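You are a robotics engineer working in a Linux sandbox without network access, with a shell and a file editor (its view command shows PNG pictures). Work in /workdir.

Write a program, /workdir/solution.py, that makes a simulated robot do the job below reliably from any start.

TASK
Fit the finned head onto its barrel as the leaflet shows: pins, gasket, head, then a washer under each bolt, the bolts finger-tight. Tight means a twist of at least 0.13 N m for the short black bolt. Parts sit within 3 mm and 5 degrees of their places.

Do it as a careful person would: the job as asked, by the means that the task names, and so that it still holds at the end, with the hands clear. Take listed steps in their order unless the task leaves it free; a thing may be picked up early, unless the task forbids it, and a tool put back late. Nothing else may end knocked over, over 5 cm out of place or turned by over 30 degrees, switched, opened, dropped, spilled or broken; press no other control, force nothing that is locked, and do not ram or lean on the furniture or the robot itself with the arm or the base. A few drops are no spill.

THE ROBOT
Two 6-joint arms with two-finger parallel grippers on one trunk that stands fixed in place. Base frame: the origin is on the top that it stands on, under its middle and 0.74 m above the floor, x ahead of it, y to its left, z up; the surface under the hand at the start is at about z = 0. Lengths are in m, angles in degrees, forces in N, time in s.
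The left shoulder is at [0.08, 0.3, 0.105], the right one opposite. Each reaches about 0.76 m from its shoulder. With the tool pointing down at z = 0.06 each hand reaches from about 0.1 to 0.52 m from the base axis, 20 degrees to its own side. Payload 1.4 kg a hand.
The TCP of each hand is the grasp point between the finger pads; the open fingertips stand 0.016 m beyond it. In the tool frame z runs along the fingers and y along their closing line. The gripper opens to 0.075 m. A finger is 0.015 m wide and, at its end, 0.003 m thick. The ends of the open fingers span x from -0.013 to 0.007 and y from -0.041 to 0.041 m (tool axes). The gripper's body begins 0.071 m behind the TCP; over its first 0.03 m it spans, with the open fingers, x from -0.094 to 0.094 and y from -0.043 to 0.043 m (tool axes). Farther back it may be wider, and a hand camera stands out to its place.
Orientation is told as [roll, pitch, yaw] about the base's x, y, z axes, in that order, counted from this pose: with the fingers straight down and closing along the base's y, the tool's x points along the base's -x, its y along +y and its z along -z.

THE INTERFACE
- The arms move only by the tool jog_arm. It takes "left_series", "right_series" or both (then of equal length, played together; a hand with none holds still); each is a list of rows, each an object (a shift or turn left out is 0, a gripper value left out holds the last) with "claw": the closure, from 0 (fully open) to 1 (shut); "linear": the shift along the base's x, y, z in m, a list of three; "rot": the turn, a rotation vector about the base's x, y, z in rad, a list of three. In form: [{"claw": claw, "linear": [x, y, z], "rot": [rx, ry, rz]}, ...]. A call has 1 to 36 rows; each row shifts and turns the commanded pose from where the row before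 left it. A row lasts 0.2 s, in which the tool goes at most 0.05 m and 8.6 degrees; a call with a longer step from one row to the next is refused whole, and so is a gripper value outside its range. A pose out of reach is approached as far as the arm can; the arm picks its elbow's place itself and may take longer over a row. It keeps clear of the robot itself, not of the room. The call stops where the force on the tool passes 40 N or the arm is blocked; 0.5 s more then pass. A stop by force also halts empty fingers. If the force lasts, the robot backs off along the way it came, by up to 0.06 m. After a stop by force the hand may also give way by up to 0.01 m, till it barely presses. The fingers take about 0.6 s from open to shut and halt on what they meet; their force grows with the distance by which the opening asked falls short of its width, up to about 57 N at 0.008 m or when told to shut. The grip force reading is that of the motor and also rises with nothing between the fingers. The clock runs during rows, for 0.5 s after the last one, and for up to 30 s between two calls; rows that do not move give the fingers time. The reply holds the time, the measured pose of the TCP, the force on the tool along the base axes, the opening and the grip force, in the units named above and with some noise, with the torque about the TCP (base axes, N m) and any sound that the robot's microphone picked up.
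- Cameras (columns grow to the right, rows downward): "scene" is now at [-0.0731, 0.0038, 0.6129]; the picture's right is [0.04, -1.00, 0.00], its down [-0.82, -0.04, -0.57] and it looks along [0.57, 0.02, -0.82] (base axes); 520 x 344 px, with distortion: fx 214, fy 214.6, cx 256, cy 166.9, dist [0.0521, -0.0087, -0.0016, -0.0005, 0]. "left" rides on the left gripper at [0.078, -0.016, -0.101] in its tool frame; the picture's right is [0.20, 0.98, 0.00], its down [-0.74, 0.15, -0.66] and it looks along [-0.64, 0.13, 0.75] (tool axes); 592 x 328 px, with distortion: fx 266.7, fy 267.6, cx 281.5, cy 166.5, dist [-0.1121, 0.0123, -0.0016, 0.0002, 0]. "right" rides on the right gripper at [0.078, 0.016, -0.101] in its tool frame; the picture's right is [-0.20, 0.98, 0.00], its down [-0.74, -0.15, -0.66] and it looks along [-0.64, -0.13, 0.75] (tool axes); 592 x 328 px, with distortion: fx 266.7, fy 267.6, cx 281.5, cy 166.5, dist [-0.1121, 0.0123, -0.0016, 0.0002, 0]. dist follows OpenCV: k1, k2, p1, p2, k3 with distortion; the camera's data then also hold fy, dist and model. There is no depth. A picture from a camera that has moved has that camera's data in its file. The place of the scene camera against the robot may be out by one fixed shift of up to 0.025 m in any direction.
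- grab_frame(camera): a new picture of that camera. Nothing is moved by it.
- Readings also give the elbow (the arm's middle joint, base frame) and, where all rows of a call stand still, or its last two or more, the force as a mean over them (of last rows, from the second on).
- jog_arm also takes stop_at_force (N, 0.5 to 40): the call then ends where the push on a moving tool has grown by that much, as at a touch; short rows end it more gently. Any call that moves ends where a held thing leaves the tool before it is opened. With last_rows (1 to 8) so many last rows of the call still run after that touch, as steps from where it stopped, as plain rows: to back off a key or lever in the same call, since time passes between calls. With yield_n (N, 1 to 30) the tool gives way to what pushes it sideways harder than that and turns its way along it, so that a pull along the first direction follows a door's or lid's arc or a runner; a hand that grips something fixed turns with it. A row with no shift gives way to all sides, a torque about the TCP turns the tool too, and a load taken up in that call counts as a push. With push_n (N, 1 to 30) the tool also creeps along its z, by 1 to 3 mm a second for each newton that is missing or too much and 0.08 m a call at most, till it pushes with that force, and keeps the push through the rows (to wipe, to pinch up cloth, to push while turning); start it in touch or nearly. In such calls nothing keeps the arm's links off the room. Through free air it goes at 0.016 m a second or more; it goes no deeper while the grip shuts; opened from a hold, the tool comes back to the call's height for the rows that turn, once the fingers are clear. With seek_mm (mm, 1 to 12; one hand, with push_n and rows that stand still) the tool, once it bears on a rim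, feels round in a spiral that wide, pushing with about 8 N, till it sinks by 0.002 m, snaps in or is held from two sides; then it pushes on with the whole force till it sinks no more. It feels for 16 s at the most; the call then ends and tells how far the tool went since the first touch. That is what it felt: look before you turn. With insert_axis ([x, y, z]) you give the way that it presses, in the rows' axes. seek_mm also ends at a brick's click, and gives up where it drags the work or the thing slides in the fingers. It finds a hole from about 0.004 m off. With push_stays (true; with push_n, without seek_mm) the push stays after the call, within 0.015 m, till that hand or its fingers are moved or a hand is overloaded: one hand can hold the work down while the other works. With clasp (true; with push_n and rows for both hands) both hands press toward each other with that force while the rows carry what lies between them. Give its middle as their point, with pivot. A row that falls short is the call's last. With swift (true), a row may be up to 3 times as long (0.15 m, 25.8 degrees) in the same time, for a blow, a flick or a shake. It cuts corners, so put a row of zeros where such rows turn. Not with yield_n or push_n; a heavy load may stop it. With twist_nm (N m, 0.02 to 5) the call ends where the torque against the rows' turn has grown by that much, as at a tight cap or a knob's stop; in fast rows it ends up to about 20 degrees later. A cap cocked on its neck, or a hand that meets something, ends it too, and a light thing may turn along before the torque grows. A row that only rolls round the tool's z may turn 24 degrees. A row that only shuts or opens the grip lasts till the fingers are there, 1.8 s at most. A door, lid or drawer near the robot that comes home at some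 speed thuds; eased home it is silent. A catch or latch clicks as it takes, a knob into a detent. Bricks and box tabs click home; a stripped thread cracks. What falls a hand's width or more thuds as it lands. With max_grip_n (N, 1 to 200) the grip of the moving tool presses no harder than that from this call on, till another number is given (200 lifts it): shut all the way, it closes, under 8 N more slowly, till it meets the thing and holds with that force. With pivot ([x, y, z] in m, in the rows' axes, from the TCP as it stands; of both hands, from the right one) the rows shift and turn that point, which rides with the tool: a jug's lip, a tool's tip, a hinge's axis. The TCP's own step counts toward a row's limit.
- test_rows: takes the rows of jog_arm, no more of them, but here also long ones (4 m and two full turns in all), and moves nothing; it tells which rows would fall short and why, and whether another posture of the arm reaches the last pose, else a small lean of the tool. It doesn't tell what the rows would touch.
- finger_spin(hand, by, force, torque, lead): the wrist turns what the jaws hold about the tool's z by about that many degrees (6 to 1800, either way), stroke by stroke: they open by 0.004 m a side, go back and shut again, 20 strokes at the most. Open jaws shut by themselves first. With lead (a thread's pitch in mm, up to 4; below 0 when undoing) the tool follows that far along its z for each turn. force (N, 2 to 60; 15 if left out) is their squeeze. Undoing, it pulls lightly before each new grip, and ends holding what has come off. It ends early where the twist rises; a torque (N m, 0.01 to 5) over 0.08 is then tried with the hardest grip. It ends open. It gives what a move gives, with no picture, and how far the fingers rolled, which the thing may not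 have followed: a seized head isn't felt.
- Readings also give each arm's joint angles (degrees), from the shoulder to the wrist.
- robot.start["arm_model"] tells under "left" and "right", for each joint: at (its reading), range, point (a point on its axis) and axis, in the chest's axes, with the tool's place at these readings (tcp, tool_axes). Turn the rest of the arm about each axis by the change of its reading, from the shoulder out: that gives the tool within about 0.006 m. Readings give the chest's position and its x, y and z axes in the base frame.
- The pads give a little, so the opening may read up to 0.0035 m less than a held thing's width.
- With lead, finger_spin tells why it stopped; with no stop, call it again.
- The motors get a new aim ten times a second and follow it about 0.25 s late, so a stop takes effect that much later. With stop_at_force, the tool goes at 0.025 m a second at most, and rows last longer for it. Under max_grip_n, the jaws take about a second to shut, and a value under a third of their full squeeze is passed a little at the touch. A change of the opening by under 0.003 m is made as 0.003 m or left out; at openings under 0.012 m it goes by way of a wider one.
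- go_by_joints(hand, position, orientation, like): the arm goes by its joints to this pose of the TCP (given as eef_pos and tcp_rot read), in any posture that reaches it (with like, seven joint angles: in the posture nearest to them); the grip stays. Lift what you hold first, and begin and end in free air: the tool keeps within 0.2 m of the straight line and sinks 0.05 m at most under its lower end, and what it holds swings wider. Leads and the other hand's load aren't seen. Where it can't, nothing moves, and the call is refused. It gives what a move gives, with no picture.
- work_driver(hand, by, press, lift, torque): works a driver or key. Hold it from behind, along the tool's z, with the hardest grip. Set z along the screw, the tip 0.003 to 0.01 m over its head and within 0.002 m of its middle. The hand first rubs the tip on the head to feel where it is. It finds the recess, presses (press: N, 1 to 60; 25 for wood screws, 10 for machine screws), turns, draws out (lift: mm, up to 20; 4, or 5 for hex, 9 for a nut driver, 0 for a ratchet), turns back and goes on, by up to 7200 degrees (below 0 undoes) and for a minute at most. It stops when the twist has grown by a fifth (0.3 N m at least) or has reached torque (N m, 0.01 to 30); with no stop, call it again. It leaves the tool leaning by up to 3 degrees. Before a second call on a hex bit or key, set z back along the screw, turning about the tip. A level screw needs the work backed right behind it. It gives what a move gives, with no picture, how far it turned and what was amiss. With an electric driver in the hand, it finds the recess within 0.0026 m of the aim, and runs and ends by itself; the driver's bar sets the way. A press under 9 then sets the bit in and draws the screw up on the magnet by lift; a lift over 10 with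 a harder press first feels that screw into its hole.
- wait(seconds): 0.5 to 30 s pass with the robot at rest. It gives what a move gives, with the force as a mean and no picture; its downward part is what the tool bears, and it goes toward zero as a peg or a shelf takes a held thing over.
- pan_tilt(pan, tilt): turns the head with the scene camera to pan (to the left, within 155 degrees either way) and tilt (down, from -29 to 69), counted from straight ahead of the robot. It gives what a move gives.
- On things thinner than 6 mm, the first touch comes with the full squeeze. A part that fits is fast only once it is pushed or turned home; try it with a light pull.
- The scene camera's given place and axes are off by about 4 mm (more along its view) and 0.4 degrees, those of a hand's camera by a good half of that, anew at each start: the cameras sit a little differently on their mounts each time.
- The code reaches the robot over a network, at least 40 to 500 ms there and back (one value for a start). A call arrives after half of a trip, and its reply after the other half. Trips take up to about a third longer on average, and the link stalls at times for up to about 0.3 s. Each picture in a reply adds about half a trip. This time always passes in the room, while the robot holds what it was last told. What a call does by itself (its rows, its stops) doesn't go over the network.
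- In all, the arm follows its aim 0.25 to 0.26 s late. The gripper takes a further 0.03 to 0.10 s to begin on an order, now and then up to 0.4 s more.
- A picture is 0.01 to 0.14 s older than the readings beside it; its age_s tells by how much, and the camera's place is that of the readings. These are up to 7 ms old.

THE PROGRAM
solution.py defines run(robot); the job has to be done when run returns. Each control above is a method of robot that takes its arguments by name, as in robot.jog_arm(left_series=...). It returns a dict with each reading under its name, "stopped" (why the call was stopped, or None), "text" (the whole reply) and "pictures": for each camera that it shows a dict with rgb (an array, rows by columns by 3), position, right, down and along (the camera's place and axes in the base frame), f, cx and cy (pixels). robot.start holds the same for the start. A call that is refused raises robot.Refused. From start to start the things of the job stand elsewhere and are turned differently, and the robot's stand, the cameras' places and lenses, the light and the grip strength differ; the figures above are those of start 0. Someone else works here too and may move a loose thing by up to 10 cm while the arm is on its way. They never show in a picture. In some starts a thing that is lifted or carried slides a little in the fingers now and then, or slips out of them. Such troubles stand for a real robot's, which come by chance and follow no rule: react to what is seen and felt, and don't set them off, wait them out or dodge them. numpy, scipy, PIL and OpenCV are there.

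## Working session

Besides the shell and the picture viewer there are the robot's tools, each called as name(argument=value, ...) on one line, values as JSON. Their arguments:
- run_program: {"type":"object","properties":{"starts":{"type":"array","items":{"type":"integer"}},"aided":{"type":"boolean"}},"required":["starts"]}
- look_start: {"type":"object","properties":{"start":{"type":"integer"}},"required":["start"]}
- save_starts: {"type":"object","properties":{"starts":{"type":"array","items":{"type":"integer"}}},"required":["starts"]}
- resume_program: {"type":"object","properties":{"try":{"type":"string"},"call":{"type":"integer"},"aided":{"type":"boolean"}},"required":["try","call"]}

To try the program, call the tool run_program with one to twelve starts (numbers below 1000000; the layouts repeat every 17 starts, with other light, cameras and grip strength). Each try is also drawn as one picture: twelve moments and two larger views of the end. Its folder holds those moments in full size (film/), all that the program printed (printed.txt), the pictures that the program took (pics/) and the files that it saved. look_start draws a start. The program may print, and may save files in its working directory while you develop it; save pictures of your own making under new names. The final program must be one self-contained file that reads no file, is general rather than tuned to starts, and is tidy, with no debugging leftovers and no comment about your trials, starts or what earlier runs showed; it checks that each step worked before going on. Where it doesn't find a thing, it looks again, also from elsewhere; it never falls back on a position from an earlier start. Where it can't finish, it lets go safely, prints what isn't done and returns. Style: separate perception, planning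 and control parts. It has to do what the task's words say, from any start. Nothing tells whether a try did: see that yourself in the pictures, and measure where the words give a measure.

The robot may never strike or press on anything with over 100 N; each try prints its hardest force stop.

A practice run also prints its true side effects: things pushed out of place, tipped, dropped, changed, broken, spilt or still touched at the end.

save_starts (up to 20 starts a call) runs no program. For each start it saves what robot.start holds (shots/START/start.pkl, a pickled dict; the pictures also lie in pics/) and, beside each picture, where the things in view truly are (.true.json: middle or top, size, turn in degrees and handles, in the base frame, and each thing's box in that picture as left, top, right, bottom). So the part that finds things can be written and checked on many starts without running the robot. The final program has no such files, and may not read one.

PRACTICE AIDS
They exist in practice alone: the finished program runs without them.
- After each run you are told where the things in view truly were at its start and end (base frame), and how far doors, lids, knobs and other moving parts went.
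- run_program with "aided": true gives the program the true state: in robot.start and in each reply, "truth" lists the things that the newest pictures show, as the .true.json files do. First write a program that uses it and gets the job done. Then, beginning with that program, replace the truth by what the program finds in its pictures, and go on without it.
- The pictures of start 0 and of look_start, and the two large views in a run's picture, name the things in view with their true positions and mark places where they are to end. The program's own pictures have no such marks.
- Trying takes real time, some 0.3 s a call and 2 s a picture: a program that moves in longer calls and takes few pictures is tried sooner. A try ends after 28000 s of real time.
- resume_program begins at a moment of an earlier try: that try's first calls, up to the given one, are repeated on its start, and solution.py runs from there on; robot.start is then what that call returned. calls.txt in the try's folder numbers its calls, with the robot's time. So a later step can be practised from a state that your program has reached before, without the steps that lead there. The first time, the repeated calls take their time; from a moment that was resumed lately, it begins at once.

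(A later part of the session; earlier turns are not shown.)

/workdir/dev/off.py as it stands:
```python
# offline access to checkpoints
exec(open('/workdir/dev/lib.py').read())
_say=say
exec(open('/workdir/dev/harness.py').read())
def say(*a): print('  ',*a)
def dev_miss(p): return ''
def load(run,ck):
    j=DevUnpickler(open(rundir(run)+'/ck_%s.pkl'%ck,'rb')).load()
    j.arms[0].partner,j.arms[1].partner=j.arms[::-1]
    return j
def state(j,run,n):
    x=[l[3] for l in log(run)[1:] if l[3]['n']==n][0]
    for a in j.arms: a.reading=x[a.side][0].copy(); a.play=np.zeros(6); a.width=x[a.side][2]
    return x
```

View /workdir/v/a.png

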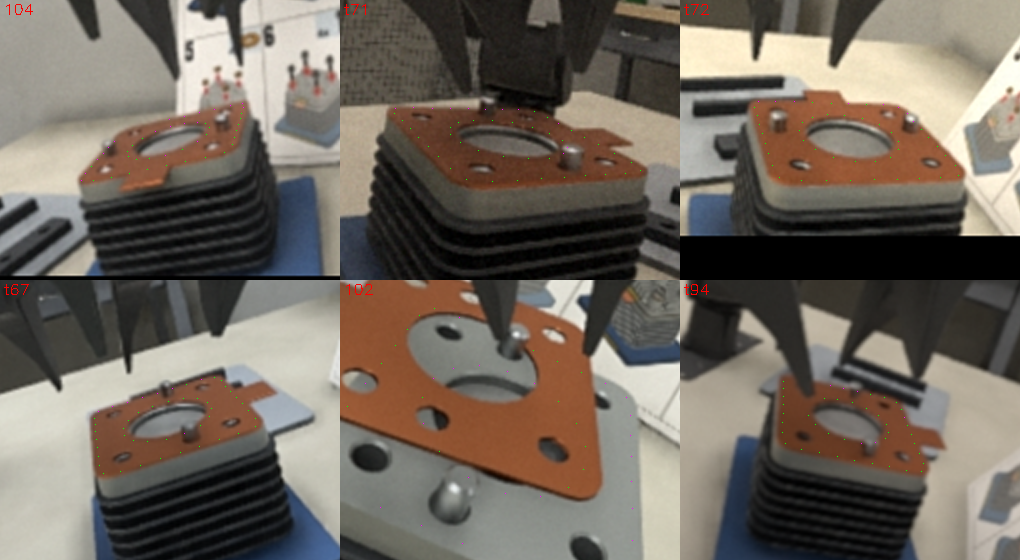

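```bash
cd /workdir/dev; ls; wc -l m/*; cat t2.py
```

```text
base0.py
bench_20.pkl
bench_21.pkl
bench_24.pkl
bench_25.pkl
bench_27.pkl
bench_29.pkl
bench_30.pkl
bench_32.pkl
bench_33.pkl
build.sh
e1.py
e2.py
e3.py
e4.py
e5.py
e6.py
e7.py
ed.py
f1.py
f2.py
f3.py
f4.py
fake.py
final.py
final.sh
fing.pkl
fitkin.py
fitmodel.py
fm2.py
fr1.py
fr2.py
fr3.py
g1.py
g2.py
g3.py
g4.py
g5.py
g6.py
g7.py
g8.py
g9.py
harness.py
kin.py
l10.py
l11.py
l12.py
l13.py
l14.py
l15.py
l16.py
l2.py
l3.py
l4.py
l5.py
l6.py
l7.py
l8.py
l9.py
l9b.py
l9p.py
lay.py
lib.py
lint.py
m
m_041
m_045
m_046
m_047
mont.py
off.py
order.txt
p1.py
p2.py
p3.py
p4.out
p4.py
p5.py
prep.py
prep2.py
res.sh
scenes.pkl
show.sh
sum.sh
sv_20.pkl
sv_21.pkl
sv_24.pkl
sv_25.pkl
sv_27.pkl
sv_29.pkl
sv_30.pkl
sv_32.pkl
sv_33.pkl
sv_35.pkl
sv_36.pkl
sv_37.pkl
sv_38.pkl
sv_39.pkl
sv_40.pkl
sv_41.pkl
sv_42.pkl
sv_43.pkl
sv_44.pkl
sv_46.pkl
sv_47.pkl
t1.py
t2.py
v1.py
v_a.py
vis0.py
x1.py
x10.py
x11.py
x12.py
x13.py
x14.py
x15.py
x16.py
x2.py
x3.py
x4.py
x5.py
x6.py
x7.py
x8.py
x9.py
xlib.py
xr.py
   115 m/a_geom.py
   244 m/b_parts.py
   125 m/c_kin.py
   271 m/d_vision.py
   117 m/e_calib.py
   106 m/e_find.py
    89 m/e_held.py
   196 m/e_small.py
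   214 m/f_grip.py
   179 m/f_plan.py
   247 m/g_arm.py
   342 m/h_work.py
   524 m/i_job.py
  2769 total
exec(open('off.py').read())
ims=[]
for r in ('048_start104','046_start71','046_start72','046_start67','048_start102','047_start94'):
    d=rundir(r); S=shots(r)
    for line in open(d+'/out.txt'):
        if 'inspect gasket' in line:
            n=int(line[1:].split()[0]); q=[q for q in S if q.n<=n][-1]; B=bench_at(q); seat=B['barrel'].pose@SEATS['gasket'][0]
            o=q.x['left' if q.cam=='right' else 'right']; k=Kinematics('left' if q.cam=='right' else 'right'); k.set_flaws(o[1])
            q=q.without([place(k.true(o[0]),h) for h in hand_hulls(o[2])]+[b.corners() for b in arm_blocks(k,o[0],o[2])[4:6]])
            f=fit_on_stack([q],'gasket',seat); P=place(f.pose,PAINTED_SPOTS['gasket'])
            v=look_up(q,np.where(q.hidden,np.nan,painted(q.smooth,'copper')),P)
            ims.append(crop(q,seat[:3,3],(85,70),2,[P[v==1],P[v==0]],label=r[-3:]))
            c=q.sample(q.pixels(P))[0]; m=np.median(q.smooth+8,(0,1)); print(r,m,np.median(c[v==1],0),np.median(c[v==0],0))
save('a.png',grid(ims,3))
```

```bash
cd /workdir/dev; cat m/e_find.py
```

```text
# ---------------------------------------------------------------- perception: finding the large things

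LEVELS = {"barrel": DECK_Z, "gasket": GASKET_Z, "head": BOARD_Z, "gasket board": 0.0, "bolt board": 0.0, "leaflet": 0.0}
# The colours that give things away, how high they are at first, and how wide a patch of them is at least.
PAINTS = {"barrel": ("blue", 0.012, 0.05), "gasket": ("copper", GASKET_Z, 0.05), "head": ("red", 0.063, 0.012)}
PAINTED_SPOTS = {"gasket": np.vstack([rounded_box(0.0525, 0.0485, 0.009, 0)[::4, :3], ring(0, 0.0305, 16)]),
                 "head": ring(0.0555, 0.005, 12)}
BORNE = {"gasket board": "gasket", "bolt board": "head"}


def painted(rgb, colour):
    """Which pixels have a colour, once the light's own colour is taken out."""
    r, g, b = np.moveaxis((rgb + 8) / np.median(rgb + 8, (0, 1)), -1, 0)
    return {"blue": (b > 1.35 * r) & (b > 1.15 * g), "copper": (r > 1.3 * g) & (g > 1.17 * b),
            "red": (r > 1.45 * g) & (g < 1.2 * b)}[colour]


def within_reach(points):
    return (points[..., 0] > 0.1) & (points[..., 0] < 0.62) & (np.abs(points[..., 1]) < 0.62)


def patches(picture, colour, z, least):
    """Where patches of a colour would be if they lay at a height, the largest first."""
    mask = cv2.erode((painted(picture.smooth, colour) & ~picture.hidden).astype(np.uint8), np.ones((3, 3)))
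    contours, _ = cv2.findContours(cv2.dilate(mask, np.ones((5, 5))), cv2.RETR_EXTERNAL, cv2.CHAIN_APPROX_SIMPLE)
    found = []
    for contour in contours:
        rim = picture.on_level(cv2.convexHull(contour)[:, 0], z)
        middle, size, _ = cv2.minAreaRect(rim[:, :2].astype(np.float32))
        if min(size) > least and within_reach(np.array(middle)):
            found.append((min(size), np.r_[middle, z]))
    return [point for _, point in sorted(found, key=lambda f: -f[0])]


def find_large(picture, name, shape, found):
    """Looks for a large thing in a picture from afar, for a board round the part that it bears; gives its pose or None."""
    if name in PAINTS:
        spots, yaws = patches(picture, *PAINTS[name])[:3], np.arange(0, 180, 6)
    elif name in BORNE:
        steps, yaws = np.arange(-0.09, 0.1, 0.06), np.arange(-114, -65, 4)
        spots = box_corners(steps, steps, [0]) + found[BORNE[name]][:3, 3] if BORNE[name] in found else []
    else:
        spots, yaws = box_corners(np.arange(0.49, 0.75, 0.08), np.arange(-0.2, 0.21, 0.08), [0]), np.arange(-114, -65, 4)
    poses = [upright(x, y, LEVELS[name], yaw) for x, y, _ in spots for yaw in yaws]
    fit = poses and locate_level(picture, poses, shape, 20, spread(20, (0.4, 0.4, 6)), 8)
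    return fit.pose if fit and fit.score * fit.shown > 0.55 else None


def paint_share(pictures, name, pose):
    """How much of a plate's coloured face has that colour in the pictures."""
    shares = [look_up(picture, np.where(picture.hidden, np.nan, painted(picture.smooth, PAINTS[name][0])),
                      place(pose, PAINTED_SPOTS[name])) for picture in pictures]
    return agreed(np.concatenate(shares))


def find_aslant(pictures, name):
    """Looks for a plate that may lie aslant, on the table or on the stack; gives its pose or None."""
    (colour, height, least), shape = PAINTS[name], SHAPES[name]
    top = height - LEVELS[name]
    for angles, levels in (((11,), (0.012, DECK_Z + 0.01)), ((25, 39, 53), (0.04,))):
        tilts = [twist(np.r_[0, 0, 0, v]) for angle in angles for v in ring(0, angle * DEG, 3 + angle // 4)] + [np.eye(4)]
        fits = []
        for picture, level in itertools.product(pictures, levels):
            for spot in patches(picture, colour, level + top, 0.5 * least)[:2]:
                poses = [shift(*spot) @ tilt @ upright(0, 0, -top, yaw) for tilt in tilts for yaw in range(0, 180, 9)]
                fits += [track([picture], pose, shape, spread(10, 6)) for pose in search(picture, poses, shape, 32)[:4]]
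        fits = [track(pictures, fit.pose, shape, spread(8, 4), (8, 6, 5, 4, 3, 2, 2))
                for fit in sorted(fits, key=lambda fit: -fit.support)[:10]]
        best = max((fit for fit in fits if paint_share(pictures, name, fit.pose) > 0.5), key=lambda fit: fit.support, default=None)
        best and say('   aslant %.2f %.2f paint %.2f tilt %.1f' % (best.support, best.shown, paint_share(pictures, name, best.pose), angle_between(best.pose[:3, 2], Z)), best.pose[:3, 3] * 1e3, dev_miss(Thing(name, best.pose)))  # DEV
        if best and best.support > 0.48:
            return best.pose
    return None


# What marks a thing's front: the mix of log colours that is high on the mark, by how much,
# spots on the mark, plain spots beside it, and the way that they face.
FRONTS = {"barrel": ((-0.33, -0.33, -0.33), 0.6, box_corners((-0.044, -0.042, 0.042, 0.044), (-0.007, -0.009), [0]),
                     box_corners((-0.033, 0.033), (-0.016, -0.008, 0), [0]), Z),
          "gasket": ((1, 0, -1), 0.6, box_corners((-0.008, 0, 0.008), (-0.06, -0.066), [0]),
                     box_corners((-0.046, -0.04, 0.04, 0.046), (-0.062, -0.068), [0]), Z),
          "head": ((0.5, 0.5, -1), 0.36, box_corners(np.linspace(-0.015, 0.015, 7), [-0.052], (0.005, 0.009)),
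                   box_corners((-0.034, -0.027, 0.027, 0.034), [-0.052], (0.005, 0.009)), -Y)}


def front_view(lens, camera, pose, name, blocks):
    """How well a camera would see the mark of a thing's front at a pose, from 0 to 1."""
    _, _, mark, plain, facing = FRONTS[name]
    shares = [view_of(lens, camera, place(pose, spots), blocks).mean() for spots in (mark, plain)]
    square = unit(camera[:3, 3] - place(pose, mark.mean(0))) @ pose[:3, :3] @ facing
    return np.clip((square - 0.2) / 0.25, 0, 1) * np.clip(2 * shares[0] - 0.8, 0, 1) * (shares[1] > 0.4)


def front_evidence(picture, thing, blocks):
    """Above zero where a picture shows the thing's front to be where it is taken to be, else below."""
    mix, contrast, *spots, _ = FRONTS[thing.name]
    evidence = 0.0
    for sign, pose in ((1, thing.pose), (-1, thing.pose @ turn(2, 180))):
        view = front_view(picture, picture.pose, pose, thing.name, blocks)
        if view > 0:
            shown = [p[view_of(picture, picture.pose, p, blocks)] for p in (place(pose, s) for s in spots)]
            mark, plain = (np.median(np.log(picture.sample(picture.pixels(p))[0].clip(0) + 8) @ mix) for p in shown)
            evidence += sign * view * np.clip((mark - plain) / contrast * 2.5 - 1.25, -1, 1)
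    return evidence
```

```bash
cd /workdir/dev; cat m/e_held.py
```

```text
# ---------------------------------------------------------------- perception: parts in the hand and on the stack

PINCH = np.array([-0.001, 0, 0.009])
# How far off its seat a part may be: sideways and up in millimetres, tilted in degrees.
SEAT_SLACK = {"pin": (1.8, 2, 5), "gasket": (3, 2.8, 2.5), "head": (3, 2.4, 2), "washer": (2.7, 1.8, 5), "bolt": (2.5, 3, 5)}


def marks_of(name):
    """Points that a camera should see to tell where a part is."""
    return SHAPES[name](Z)[::8, :3] if name in FRONTS else CORES[name]


def fit_in_hand(pictures, hand, held, shape):
    """Fits a part that was gripped in a certain way; the fit's pose counts from the hand's."""
    def outline(eye):
        return carried(held, shape(place(inv(held), eye)))
    fit = track(pictures, hand, outline, spread((1.2, 0.8, 1.2), (1, 2, 1)), (4, 3, 3, 2, 2), pivot=PINCH)
    fit.pose = inv(hand) @ fit.pose @ held
    return fit


def fit_slipped(pictures, hand, held, shape):
    """Fits a part that may have slid down between the fingers, or swung about them."""
    down = unit(-hand[2, :3] * (1, 0, 1))
    slips = [shift(*PINCH + down * slide) @ turn(1, swing) @ shift(*-PINCH)
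             for slide in (-0.003, 0, 0.003, 0.006) for swing in (0, -6, 6, -13, 13, -22, 22)]
    return max((fit_in_hand(pictures, hand, slip @ held, shape) for slip in slips), key=lambda fit: fit.support)


def fit_on_stack(pictures, name, goal):
    """Fits a part at its seat or, if that is plainly better, beside or over it; what is sunk in the stack is left out."""
    sunk = {"pin": 0.014, "bolt": 0.04}.get(name, -1)

    def outline(eye):
        edges = SHAPES[name](eye)
        return edges[edges[:, 2] > sunk]
    if name == "washer":
        offsets, leeway = [(0, 0, 0), *ring(0, 0.003, 6), *ring(0, 0.006, 10)], spread((2, 2, 0.15), (0.5, 0.5, 0.01))
    else:
        offsets = Z * np.arange(0, 0.042 if name == "bolt" else 0.014, 0.003)[:, None]
        leeway = spread(1.5, (1, 1, 1 if name in FRONTS else 0.01))
    fits = [track(pictures, shift(*offset) @ goal, outline, leeway, (4, 3, 2, 2)) for offset in offsets]
    return max(fits, key=lambda fit: fit.support + 0.08 * is_seated(name, fit.pose, goal))


def find_on_stack(pictures, name, goal):
    """The pose of a part near its seat, or None. A bright pin hardly shows on the deck, but the dark hole is gone."""
    fit = fit_on_stack(pictures, name, goal)
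    say('   inspect', name, 'score %.2f shown %.2f' % (fit.score, fit.shown), gap(goal, fit.pose) / U6, dev_miss(Thing(name, fit.pose)))  # DEV
    if name == "pin":
        darkness = np.mean([hole_darkness(picture, place(goal, PIN_DEPTH * Z)) for picture in pictures])
        say('   darkness %.2f' % darkness)  # DEV
        return None if darkness > 0.5 else fit.pose if fit.score > 0.6 else goal
    if name == "washer":
        say('   brass', [round(brass_share(picture, fit.pose), 2) for picture in pictures])  # DEV
        return fit.pose if fit.score > 0.55 and max(brass_share(picture, fit.pose) for picture in pictures) > 0.5 else None
    name == "gasket" and say('   copper %.2f' % paint_share(pictures, name, fit.pose))  # DEV
    if name == "gasket" and paint_share(pictures, name, fit.pose) < 0.75:     # the bare deck has the same outline
        return None
    return fit.pose if fit.score > (0.4 if name == "bolt" else 0.5) else None


def is_seated(name, pose, goal):
    if pose is None:
        return False
    miss, (sideways, up, tilt) = gap(goal, pose) / spread(1, 1), SEAT_SLACK[name]
    return norm(miss[:2]) < sideways and abs(miss[2]) < up and norm(miss[3:5]) < tilt


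def stands_proud(pictures, goal):
    """Whether a bolt is seen higher than it should be."""
    pose = find_on_stack(pictures, "bolt", goal)
    return pose is not None and (pose - goal)[2, 3] > 0.003


def brass_share(picture, pose):
    """How much of a washer's top, or else of its near side, has the colour of brass."""
    side = ring(WASHER_THICKNESS / 2, 0.011, 16)
    side = side[side @ (place(inv(pose), picture.pose[:3, 3]) * (1, 1, 0)) > 0]
    brass = np.where(picture.hidden, np.nan, cue(picture, "washer"))
    return max(agreed(look_up(picture, brass, place(pose, face))) for face in (ring(WASHER_THICKNESS, 0.0083, 16), side))


def hole_darkness(picture, mouth):
    """By what share a small hole in the deck is darker than the deck round it."""
    inside, beside = (picture.sample(picture.pixels(mouth + ring(0, radius, 12)))[0].mean(1) for radius in (0.002, 0.009))
    return 1 - np.median(inside) / np.median(beside)
```

```bash
cd /workdir/dev; cat m/i_job.py
```

```text
# ---------------------------------------------------------------- control: the job

GRIP_FORCE = {"pin": 35, "gasket": 35, "head": 200, "washer": 22, "bolt": 45}
# How many millimetres from its mark a part may be when it is lowered, and where else it is tried if it doesn't go in.
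AIM_SLACK = {"pin": 0.6, "gasket": 0.5, "head": 0.5, "washer": 0.6, "bolt": 0.6}
OTHER_AIMS = np.array([(0, 0), (0, 0), (1.3, 0), (-1.3, 0), (0, 1.3), (0, -1.3)]) * MM
EMPTY_WIDTH, WIDTH_SLACK, SPIN_GRIP, WASHER_SHORT = 0.004, 0.0034, 25, 0.0006
# The twists that tell of a bolt's coming home and that prove it tight in spite of the joints' friction,
# and the turn by which its thread is used up.
RISING_TWIST, TIGHT_TWIST, USUAL_TURN = 0.125, 0.3, 1700


class Job(Workplace):
    """Fits the parts one by one, and checks each."""

    def __init__(self, robot):
        super().__init__(robot)
        self.tried, self.taken_from, self.watching_from = {}, None, None
        self.turned = [0] * len(BOLT_HOLES)

    # -- taking a part

    def is_on_stack(self, part):
        return self.bench.is_over_stack(part.middle)

    def plan(self, name, seat, tried):
        """The loose part that is easiest to bring to a seat, and the plan for it."""
        goal, plans = self.bench["barrel"].pose @ seat, []
        for part in [part for part in self.bench.all(name) if self.is_on_stack(part)] or self.bench.all(name):
            planners = [GripPlanner(arm, name, goal, self.obstacles(arm, [part], PARKED), tried)
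                        for arm in self.nearer_first(part.pose[:3, 3])]
            plans.append((part, planners))
        searches = [(part, functools.partial(planner.transfer, part.pose)) for part, planners in plans for planner in planners]
        searches += [(part, functools.partial(planner.detour, part.pose, onward))
                     for part, planners in plans for planner in planners for onward in planners]
        best, limit = None, 25
        for part, search_under in searches:
            plan = search_under(limit)
            if plan:
                best, limit = (part, plan), plan.cost - 0.3
        if best is None:
            self.lose(plans[0][0])
            raise Trouble(f"no grip reaches the {name}")
        say('PLAN', name, best[1].arm.side, 'cost %.1f' % best[1].cost, 'detour' * (best[1].rest is not None), 'at', best[0].middle * 1e3, 'tilt %.0f -> %.0f' % tuple(np.arcsin(-(p @ best[1].grip.pose)[2, 0]) / DEG for p in (best[1].start, best[1].goal)))  # DEV
        return best

    def look_again(self, part, pictures):
        """Where pictures from close by show a loose part to be now, or None."""
        if part.name in FRONTS:
            shape, leeway = self.bench.shape(part), spread(4, 1.5)
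            fit = track(pictures, part.pose, shape, leeway, (8, 6, 4, 3, 2, 2))
            fit = fit if fit.score > 0.7 else locate(pictures[-1], [part.pose], shape, 40)
            say('   look', part.name, 'score %.2f shown %.2f' % (fit.score, fit.shown), untwist(inv(part.pose) @ fit.pose) / U6)  # DEV
            return fit.pose if fit.score > 0.6 and fit.shown > 0.25 else None
        found = PartFinder(part.name, pictures, self.bench, self.is_on_stack(part)).confirm(part.pose)
        return found and found.pose

    def lose(self, part):
        """Notes that a part isn't where it was taken to be."""
        self.bench.things.remove(part)
        self.bench.disproved.append(part)
        self.last_seen[part.name] = part.middle

    def approach(self, part, plan):
        """Brings the open hand round a part, looking twice on the way; tells whether the plan still holds."""
        arm, grip, pictures = plan.arm, plan.grip, []
        landmarks = [thing for thing in self.bench.all(*LANDMARKS[:1 if self.is_on_stack(part) else None]) if thing is not part]
        self.go(arm, arm.kin.solve(shift(0, 0, HOVER) @ plan.start @ grip.open_pose, 0.5), width=max(grip.opening, 0.045))
        for height in (0.022, 0):
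            pictures.append(self.aligned_picture(arm, landmarks)[0])
            pose = self.look_again(part, pictures)
            if pose is None:
                self.withdraw(arm)
                self.lose(part)
                raise Trouble(f"a {part.name} isn't where it was")
            part.pose = pose
            start = min(like_poses(part.name, pose), key=lambda p: norm(p - plan.start))
            change, plan.start = gap(plan.start, start), start
            if norm(change[:3]) > 0.005 or norm(change[3:]) > 10 * DEG:
                self.withdraw(arm)
                return False
            hand = start @ grip.open_pose
            if height:
                arm.slide(shift(0, 0, height) @ hand, 0.3, width=grip.opening)
        arm.settle(shift(0, 0, arm.pose[2, 3] - hand[2, 3]) @ hand, slack=1.2, height_slack=4, twist_slack=3, rounds=4)
        arm.slide(hand)
        if norm(gap(hand, arm.pose)[:3]) < 0.009:
            arm.settle(hand, slack=1.0, height_slack=0.9, twist_slack=3, rounds=4)
        say('   at grip', gap(hand, arm.pose) / U6, 'F', arm.force)  # DEV
        if norm(gap(hand, arm.pose)[:3]) > 0.0045:
            raise Trouble(f"the hand doesn't get to the {part.name}")
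        return True

    def take(self, part, plan):
        arm, grip = plan.arm, plan.grip
        if grip in FLAT_GRIPS:
            arm.lower(0.003)
            say('   touched down', gap(plan.start @ grip.pose, arm.pose) / U6, 'F', arm.force)  # DEV
        arm.grip(0, GRIP_FORCE[part.name])
        if part.name == "washer" and arm.width > grip.width + WIDTH_SLACK / 2:     # it has caught the boss as well
            arm.grip(grip.opening)
            arm.settle(shift(0, 0, 0.0013) @ arm.pose, slack=1.2, height_slack=0.5, rounds=4)
            arm.grip(0, GRIP_FORCE[part.name])
        say('   gripped', arm.width)  # DEV
        if abs(arm.width - grip.width) > WIDTH_SLACK:
            arm.grip(grip.opening)
            self.withdraw(arm)
            self.lose(part)
            raise Trouble(f"the fingers didn't close on the {part.name} as planned")
        self.bench.things.remove(part)
        self.calibration.forget(part)
        offset = place(inv(arm.pose) @ plan.start @ grip.pose, PINCH) - PINCH
        plan.held = part.pose = shift(offset[0], 0, offset[2]) @ inv(grip.pose)
        arm.part, self.taken_from = part, plan.start
        arm.rise(HOVER)
        self.check_hold(arm)

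    @staticmethod
    def check_hold(arm):
        if arm.width < EMPTY_WIDTH:
            raise Trouble(f"the {arm.part.name} has slipped out of the fingers")

    def let_go(self, arm, opening, height=0.0):
        """Opens the hand; the part counts as missing till it is seen again."""
        part, arm.part = arm.part, None
        part.pose = arm.pose @ part.pose
        self.last_seen[part.name] = part.middle
        arm.rest()
        arm.grip(opening)
        if height:
            arm.rise(height)
        return part

    def set_down(self, arm, hand, opening):
        """Carries the part in hand to where it rests when the hand has a certain pose, and lets go of it."""
        self.go(arm, arm.kin.solve(shift(0, 0, HOVER) @ hand, 0))
        self.check_hold(arm)
        self.aligned_picture(arm, self.bench.all(*LANDMARKS), [block.corners() for block in arm.part.blocks(arm.pose)])
        arm.slide(shift(0, 0, 0.006) @ hand)
        arm.settle(shift(0, 0, 0.006) @ hand, slack=1.5, rounds=3)
        arm.lower(0.009)
        return self.let_go(arm, opening, HOVER)

    def lay_down(self, plan):
        """Lays the part in hand on the free spot of a detour."""
        part = self.set_down(plan.arm, plan.goal @ inv(plan.held), plan.grip.opening)
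        part.pose = shift(*(part.middle - Thing(part.name, plan.rest).middle)[:2]) @ plan.rest
        self.bench.things.append(part)

    def fetch(self, name, seat, tried):
        """Takes a part in hand in such a way that it can be fitted; gives the plan."""
        for _ in range(6):
            part, plan = self.plan(name, seat, tried)
            tried.append(plan)
            if self.approach(part, plan):
                self.take(part, plan)
                if plan.rest is None:
                    return plan
                self.lay_down(plan)
            tried.pop()
        raise Trouble(f"no hold was got on a {name}")

    # -- fitting it

    def post_watcher(self, arm, hand):
        """Sets the other arm's camera where it will see the part in hand over the stack, across this hand's own view.

        Where there is no room for it, the part is fitted without.
        """
        watcher, part = arm.partner, arm.part
        postures = [arm.kin.solve(shift(0, 0, up) @ hand, 0) for up in (0, 0.025)]
        marks = place(hand @ part.pose, marks_of(part.name)[:None if part.name in FRONTS else 3])
        own_eye, here = place(hand, arm.kin.mount[:3, 3]), watcher.kin.true(watcher.q) @ watcher.kin.mount

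        def liking(camera):
            rays = unit((marks.mean(0) - [camera[:3, 3], own_eye]) * (1, 1, 0))
            return (part.name not in FRONTS) * abs(np.cross(*rays)[2]) + 0.12 * np.allclose(camera, here)

        def allowed(q):
            return all(min(self.apart(watcher, q, other_q), self.apart(arm, other_q, q)) > 0.022 for other_q in postures)
        cover = arm_blocks(arm.kin, postures[0], arm.width) + self.bench.blocks()
        drawn_back = arm.kin.solve(shift(*0.08 * unit((arm.kin.base - hand[:3, 3])[:2]), 0.03) @ hand)
        for waiting in (arm.q, drawn_back, PARKED):
            if waiting is drawn_back and (waiting is None or self.room(arm).round_all(waiting) < 0.02):
                continue
            say('   waiting', waiting) if waiting is drawn_back or waiting is PARKED else 0  # DEV
            with contextlib.suppress(NoRoom):
                self.go(arm, waiting)
                hulls = arm.hulls() + [block.corners() for block in part.blocks(arm.pose)]
                self.view_stack(watcher, marks, cover, hulls, liking, allowed)
                self.watching_from = watcher.q
                return

    def stack_pictures(self, arm, part):
        """The picture that a hand takes of a part over the stack, and the other hand's if that is watching."""
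        watcher, hulls = arm.partner, [block.corners() for block in part.blocks()]
        pictures = [arm.picture() if part.name in FRONTS else self.aligned_picture(arm, [self.bench["barrel"]], hulls)[0]]
        if self.watching_from is not None and np.abs(watcher.q - self.watching_from).max() < 3:
            body = [block.corners() for block in arm_blocks(arm.kin, arm.q, arm.width)[4:6]]
            pictures.append(watcher.picture().without(arm.hulls() + body))
        return pictures

    def measure(self, plan, fit_part=True):
        """Sets the hand's pose right by the stack, and finds how the part sits in the hand."""
        arm, part = plan.arm, plan.arm.part
        self.check_hold(arm)
        pictures = self.stack_pictures(arm, Thing(part.name, arm.pose @ part.pose))
        if not fit_part:
            return
        shape, first = self.bench.shape(Thing(part.name, arm.pose @ plan.held)), pictures[:1 if part.name in FRONTS else 2]
        fit = fit_in_hand(first, arm.pose, plan.held, shape)
        if fit.score < 0.6:
            slipped = fit_slipped(first, arm.pose, plan.held, shape)
            say('   slipped?', 'support %.2f -> %.2f' % (fit.support, slipped.support), untwist(inv(plan.held) @ slipped.pose) / U6)  # DEV
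            if slipped.support > fit.support + 0.12:
                fit, plan.held = slipped, slipped.pose
        if part.name in FRONTS:
            if fit.score < 0.5:
                raise Trouble(f"the {part.name} isn't seen in the hand")
            say('   own fit %.2f %.2f' % (fit.score, fit.shown), untwist(inv(plan.held) @ fit.pose) / U6)  # DEV
            plan.held = fit.pose
            fit = track(pictures[-1:], arm.pose @ fit.pose, shape, spread(1.5, 0.4), (4, 3, 2, 2))
            fit.pose = inv(arm.pose) @ fit.pose
        part.pose = fit.pose if fit.score > 0.5 else plan.held
        say('   measure', part.name, 'score %.2f shown %.2f' % (fit.score, fit.shown), untwist(inv(plan.held) @ fit.pose) / U6, dev_miss(Thing(part.name, arm.pose @ part.pose)))  # DEV

    def line_up(self, plan, mark):
        """Brings the part to a mark over its seat, by what the cameras see."""
        arm, part = plan.arm, plan.arm.part
        slack = AIM_SLACK[part.name]
        for _ in range(5):
            arm.settle(mark @ inv(part.pose), part.pose[:3, 3], slack, 1.2, 0.45 if part.name in FRONTS else 6)
            self.measure(plan, fit_part=part.name != "pin")
            miss = gap(arm.pose @ part.pose, mark) / spread(1, 1)
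            say('   miss', miss, dev_miss(Thing(part.name, arm.pose @ part.pose)))  # DEV
            if norm(miss[:2]) < slack + 0.15 and abs(miss[2]) < 2 and norm(miss[3:5]) < 2 and (part.name not in FRONTS or abs(miss[5]) < 0.6):
                return

    @staticmethod
    def bring_down(plan):
        """Lowers the part in hand into its seat, feeling for the way where it catches; tells whether it is in."""
        arm, part = plan.arm, plan.arm.part
        entry, release = FITTING[part.name]

        def height():
            return (arm.pose @ part.pose - plan.goal)[2, 3]

        def aside():
            return norm((arm.pose @ part.pose - plan.goal)[:2, 3])

        def is_in():
            return height() < max(release + 0.0035, entry - 0.009) and aside() < 0.007
        is_bolt = part.name == "bolt"
        if is_bolt:     # step by step, since it drags its washer along if it is pressed down beside the hole
            arm.lower(height() - entry + 0.007)
            say('   entered to %.1f' % (height() * 1e3), 'F', arm.force, (arm.pose @ part.pose - plan.goal)[:2, 3] * 1e3)  # DEV
            if height() > entry - 0.003:
                return False
            arm.lower(0.007)
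            say('   further to %.1f' % (height() * 1e3), 'F', arm.force, (arm.pose @ part.pose - plan.goal)[:2, 3] * 1e3)  # DEV
        if not is_bolt or is_in():
            arm.lower(height() - max(release, entry - 0.014) + 0.0035)
            say('   lowered to %.1f' % (height() * 1e3), 'F', arm.force, (arm.pose @ part.pose - plan.goal)[:2, 3] * 1e3, arm.width)  # DEV
        for _ in range(2):
            if part.name != "gasket" and not is_in() and aside() < (0.003 if is_bolt else 0.005):
                arm.feel_for_hole()
                say('   sought to %.1f' % (height() * 1e3), (arm.pose @ part.pose - plan.goal)[:2, 3] * 1e3, arm.width)  # DEV
        if not is_in():
            return False
        if height() > release + 0.0035:
            arm.rise(release - height())
        return True

    def fit_in(self, plan, hole):
        """Carries the part in hand to its seat, lowers it in and lets go."""
        arm, part = plan.arm, plan.arm.part
        entry = FITTING[part.name][0]

        def hand(height):
            return shift(0, 0, entry + height) @ plan.goal @ inv(part.pose)
        self.watching_from = None
        if part.name != "washer":
            self.post_watcher(arm, hand(0.004))
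        self.go(arm, arm.kin.solve(hand(0.022), 0), speed=0.5 if part.name == "head" else 0.7)
        for aside in OTHER_AIMS:
            self.measure(plan)
            dev_fault(part.name)  # DEV
            arm.slide(hand(0.0045))
            mark = plan.goal @ shift(*aside, entry + 0.0035)
            if part.name == "washer":
                mark[:2, 3] += WASHER_SHORT * unit((arm.pose @ arm.kin.mount - mark)[:2, 3])
                mark[:2, 3] += DEV.get('off', 0) * unit(RANDOM.normal(size=2)) * (len(self.tried.get(("washer", hole), [])) < 2)  # DEV
            if part.name == "bolt": mark[:2, 3] += DEV.get('boff', 0) * unit(RANDOM.normal(size=2)) * (DEV.setdefault(('b', hole), part) is part and not DEV.get(('c', hole))); DEV['c', hole] = 1  # DEV
            self.line_up(plan, mark)
            if part.name == "washer" or self.bring_down(plan):
                return self.let_go(arm, plan.grip.opening, 0.04)
            arm.rise((hand(0.022) - arm.pose)[2, 3])
            if part.name == "bolt":
                self.follow_washer(plan, hole)
        raise Trouble(f"the {part.name} doesn't go in")

    def follow_washer(self, plan, hole):
        """Aims the bolt in hand anew at its washer, which it may have pushed."""
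        washer, seat = self.fitted("washer", hole), self.seat("washer", hole)
        pose = find_on_stack(self.stack_pictures(plan.arm, Thing("bolt", plan.arm.pose @ plan.arm.part.pose)), "washer", seat)
        if not is_seated("washer", pose, seat):
            raise Trouble("a washer has been pushed aside")
        washer.pose = shift(*(inv(seat) @ pose)[:2, 3]) @ SEATS["washer"][hole]
        plan.goal[:2, 3] = pose[:2, 3]

    def seat(self, name, hole):
        return self.bench["barrel"].pose @ SEATS[name][hole]

    def accept(self, name, hole, pose):
        """Counts a part as fitted if it has been seen on its seat; tells whether it has."""
        if not is_seated(name, pose, self.seat(name, hole)):
            return False
        aside = (inv(self.seat(name, hole)) @ pose)[:2, 3] * (name == "washer")
        self.bench["barrel"].fitted.append(Thing(name, shift(*aside) @ SEATS[name][hole]))
        return True

    def glance_at_seat(self, arm, name, hole):
        """Tells whether the cameras, from where they are, see a part on its seat."""
        pictures = self.stack_pictures(arm, Thing(name, self.seat(name, hole)))
        return self.accept(name, hole, find_on_stack(pictures[-1:] if name in FRONTS else pictures, name, self.seat(name, hole)))

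    def look_at_seat(self, name, hole):
        """Tells whether a part is on its seat, as seen from two sides; notes one that is elsewhere on the stack."""
        pictures = self.seat_pictures(Thing(name, self.seat(name, hole)))
        pose = find_on_stack(pictures, name, self.seat(name, hole))
        if self.accept(name, hole, pose):
            return True
        if pose is not None:
            self.bench.things.append(Thing(name, pose))
        elif name not in FRONTS:
            self.note_parts(name, pictures, self.bench["barrel"].pose[:3, 3], 0.065, on_stack=True)
        return False

    # -- mishaps

    def withdraw(self, arm):
        """Lifts a hand clear of what is round it."""
        for _ in range(3):
            if self.room(arm).round_all(arm.q) > 0.012:
                return
            try:
                arm.rise(0.03)
            except Trouble:
                arm.travel([Room.lifted(arm.q, 5)])

    def put_away(self, arm):
        """Sets the part in hand down where it was taken from or, if that was a rack's hole, on a free spot."""
        part = arm.part
        hands = [self.taken_from @ inv(part.pose)] if part.name not in RACK_HOLES or lies(self.taken_from) else []
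        for spot, _ in GripPlanner(arm, part.name, None, self.obstacles(arm)).free_spots() if part.name not in FRONTS else []:
            hand = turn(2, azimuth(arm.kin, spot) - azimuth(arm.kin, arm.pose[:3, 3])) @ arm.pose
            points = np.vstack([*(block.corners() for block in part.blocks(hand)), place(hand, FINGER_EDGE)])
            hands.append(shift(*spot - np.r_[place(hand, PINCH)[:2], points[:, 2].min()]) @ hand)
        hand = next((hand for hand in hands if all(arm.kin.solve(shift(0, 0, up) @ hand, 1) is not None for up in (0, HOVER))), None)
        if hand is None:
            raise Trouble(f"there is no place to put the {part.name} down")
        rest = hand @ part.pose
        self.set_down(arm, hand, min(arm.width + 0.012, OPEN_WIDTH))
        if part.name not in FRONTS:
            self.bench.things.append(Thing(part.name, rest))

    def recover(self):
        """Frees the hands after a mishap."""
        for arm in self.arms:
            if arm.part:
                arm.rest()
            if arm.part and arm.width < EMPTY_WIDTH:
                self.let_go(arm, 0.02)
            elif not arm.part and arm.is_shut:
                arm.grip(arm.width + 0.012)
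            self.withdraw(arm)
            if arm.part:
                self.put_away(arm)
        if self.doubts_barrel:
            self.doubts_barrel = False
            self.find_barrel_again()

    # -- one part after the other

    def fitted(self, name, hole):
        return min((part for part in self.bench["barrel"].fitted if part.name == name),
                   key=lambda part: norm((part.pose - SEATS[name][hole])[:3, 3]))

    def aim_for(self, name, hole):
        """Where a part is brought down: a bolt has to pass its washer, which may lie a little aside."""
        aside = (self.fitted("washer", hole).pose - SEATS[name][hole])[:2, 3] if name == "bolt" else np.zeros(2)
        return shift(*aside - unit(aside) * min(norm(aside) / 2, 0.0006)) @ SEATS[name][hole]

    def check_washer(self, hole):
        """Sets a washer right again if a bolt has pushed it aside."""
        self.bench["barrel"].fitted.remove(self.fitted("washer", hole))
        self.last_seen["washer"] = self.seat("washer", hole)[:3, 3]
        self.persist(self.fit_part, "washer", hole, tries=5)

    def fit_part(self, name, hole):
        """Makes one try at fitting a part."""
        tried = self.tried.setdefault((name, hole), [])
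        if self.missing(name) and self.bench.is_over_stack(self.last_seen[name]) and self.look_at_seat(name, hole):
            return
        if self.missing(name):
            (self.search_for_plate if name in FRONTS else self.search_for)(name)
        if name == "bolt" and tried and not any(map(self.is_on_stack, self.bench.all(name))):
            self.check_washer(hole)
        plan = self.fetch(name, self.aim_for(name, hole), tried)
        self.fit_in(plan, hole)
        if not (self.glance_at_seat(plan.arm, name, hole) or self.look_at_seat(name, hole)):
            raise Trouble(f"the {name} isn't on its seat")

    # -- turning the bolts

    def plan_strokes(self, bolt, top):
        """The arm that turns a bolt best, its hand's lean, and the headings at which each stroke begins and ends."""
        barrel = self.bench["barrel"]
        barrel.fitted.remove(bolt)
        plans = [(*spinning(arm.kin, self.obstacles(arm, other_at=PARKED), top), arm) for arm in self.arms]
        barrel.fitted.append(bolt)
        cost, *strokes, arm = min(plans, key=lambda plan: plan[0])
        if not strokes:
            raise Failure("no arm can turn a bolt")
        say('SPIN', arm.side, 'cost %.1f' % cost, strokes[0], strokes[1] - strokes[2])  # DEV
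        return arm, *strokes

    def tighten(self, hole):
        """Turns a bolt down stroke by stroke; near the end of its thread, each stroke feels for the twist."""
        barrel, bolt = self.bench["barrel"], self.fitted("bolt", hole)
        tight = shift(0, 0, -LOOSE_BOLT_RISE) @ SEATS["bolt"][hole]
        top = place(barrel.pose @ tight, BOLT_LENGTH * Z)
        arm, lean, first, last = self.plan_strokes(bolt, top)

        def hand(heading, up=0.0):
            return spin_pose(top + Z * (up + max(LOOSE_BOLT_RISE - self.turned[hole] / 360 * THREAD_LEAD, 0)), heading, lean)

        def stroke(step):
            return [arm.solve(hand(heading)) for heading in np.linspace(first, last, round((first - last) / step) + 1)]
        self.park(arm.partner)
        self.go(arm, arm.kin.solve(hand(first, 0.03), 0), width=SPIN_OPENING)
        self.doubts_barrel = not self.aligned_picture(arm, [barrel])[1]
        arm.slide(hand(first))
        near_end = self.turned[hole] > 0
        while True:
            arm.settle(hand(first), slack=2.5, height_slack=2, twist_slack=8, rounds=3)
            if near_end and self.feels_tight(arm, stroke(6)):
                break
            self.turned[hole] += first - last
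            if not near_end:
                arm.sweep(stroke(15), 0, SPIN_GRIP)
            say('   stroke', '%.0f' % self.turned[hole], 'w', arm.width, 'Tz', arm.torque[2], (place(arm.pose, PINCH) - place(hand(last), PINCH)) * 1e3, 'F', arm.force)  # DEV
            if not self.holds_bolt(arm):
                raise Trouble("the fingers don't hold the bolt's head")
            if self.turned[hole] > 2 * USUAL_TURN:
                self.turned[hole] = 0
                raise Trouble("a bolt doesn't get tight")
            near_end = arm.torque[2] > RISING_TWIST or self.turned[hole] + first - last > USUAL_TURN
            arm.sweep(stroke(15)[::-1], SPIN_OPENING)
        arm.grip(SPIN_OPENING)
        arm.rise(0.04)
        bolt.pose = tight
        down = Thing("bolt", barrel.pose @ tight)
        if (stands_proud(self.stack_pictures(arm, down), down.pose)
                and stands_proud(self.seat_pictures(Thing("bolt", shift(0, 0, 0.015) @ down.pose)), down.pose)):
            raise Trouble("a bolt is stuck before it is down")

    @staticmethod
    def holds_bolt(arm):
        return 0.013 < arm.width < 0.022

    def feels_tight(self, arm, way):
        """Turns a bolt in small steps with a firm grip; tells whether the twist rises as at a tight bolt."""
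        arm.grip(0, GRIP_FORCE["bolt"])
        for last, q in zip(way, way[1:]):
            arm.run([arm.dragging(q, q - last)] * 2)
            say('      twist', arm.torque[2], arm.width)  # DEV
            if arm.torque[2] > TIGHT_TWIST and self.holds_bolt(arm):
                arm.rest()
                return True
        return False

    # -- the whole job

    def persist(self, step, *arguments, tries=3):
        """Tries a step till it works."""
        for attempt in range(tries):
            try:
                if attempt:
                    self.recover()
                return step(*arguments)
            except Failure:
                raise
            except Exception as trouble:
                print(f"trying again, because {trouble}")
                dev_retry(True)  # DEV
        raise Failure("it went wrong again and again")

    def clear_hands(self):
        """Lets go of all, and takes the hands out of the way."""
        self.recover()
        for arm in self.arms:
            self.park(arm)


def run(robot):
    job = Job(robot)
    steps = [("look at the hands", job.look_at_hands), ("find the parts", lambda: job.persist(job.survey))]
    steps += [(f"fit {name} {hole + 1}", functools.partial(job.persist, job.fit_part, name, hole, tries=10))
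              for name in ("pin", "gasket", "head", "washer", "bolt") for hole in range(len(SEATS[name]))]
    steps += [(f"tighten bolt {hole + 1}", functools.partial(job.persist, job.tighten, hole, tries=5)) for hole in (0, 2, 1, 3)]
    try:
        while steps:
            steps[0][1]()
            steps.pop(0)
    except Exception as failure:
        print(f"giving up, because {failure}")
    try:
        job.persist(job.clear_hands)
    except Failure:
        steps.append(("clear the hands", None))
    print("not done: " + ", ".join(name for name, _ in steps) if steps else "the job is done")
```

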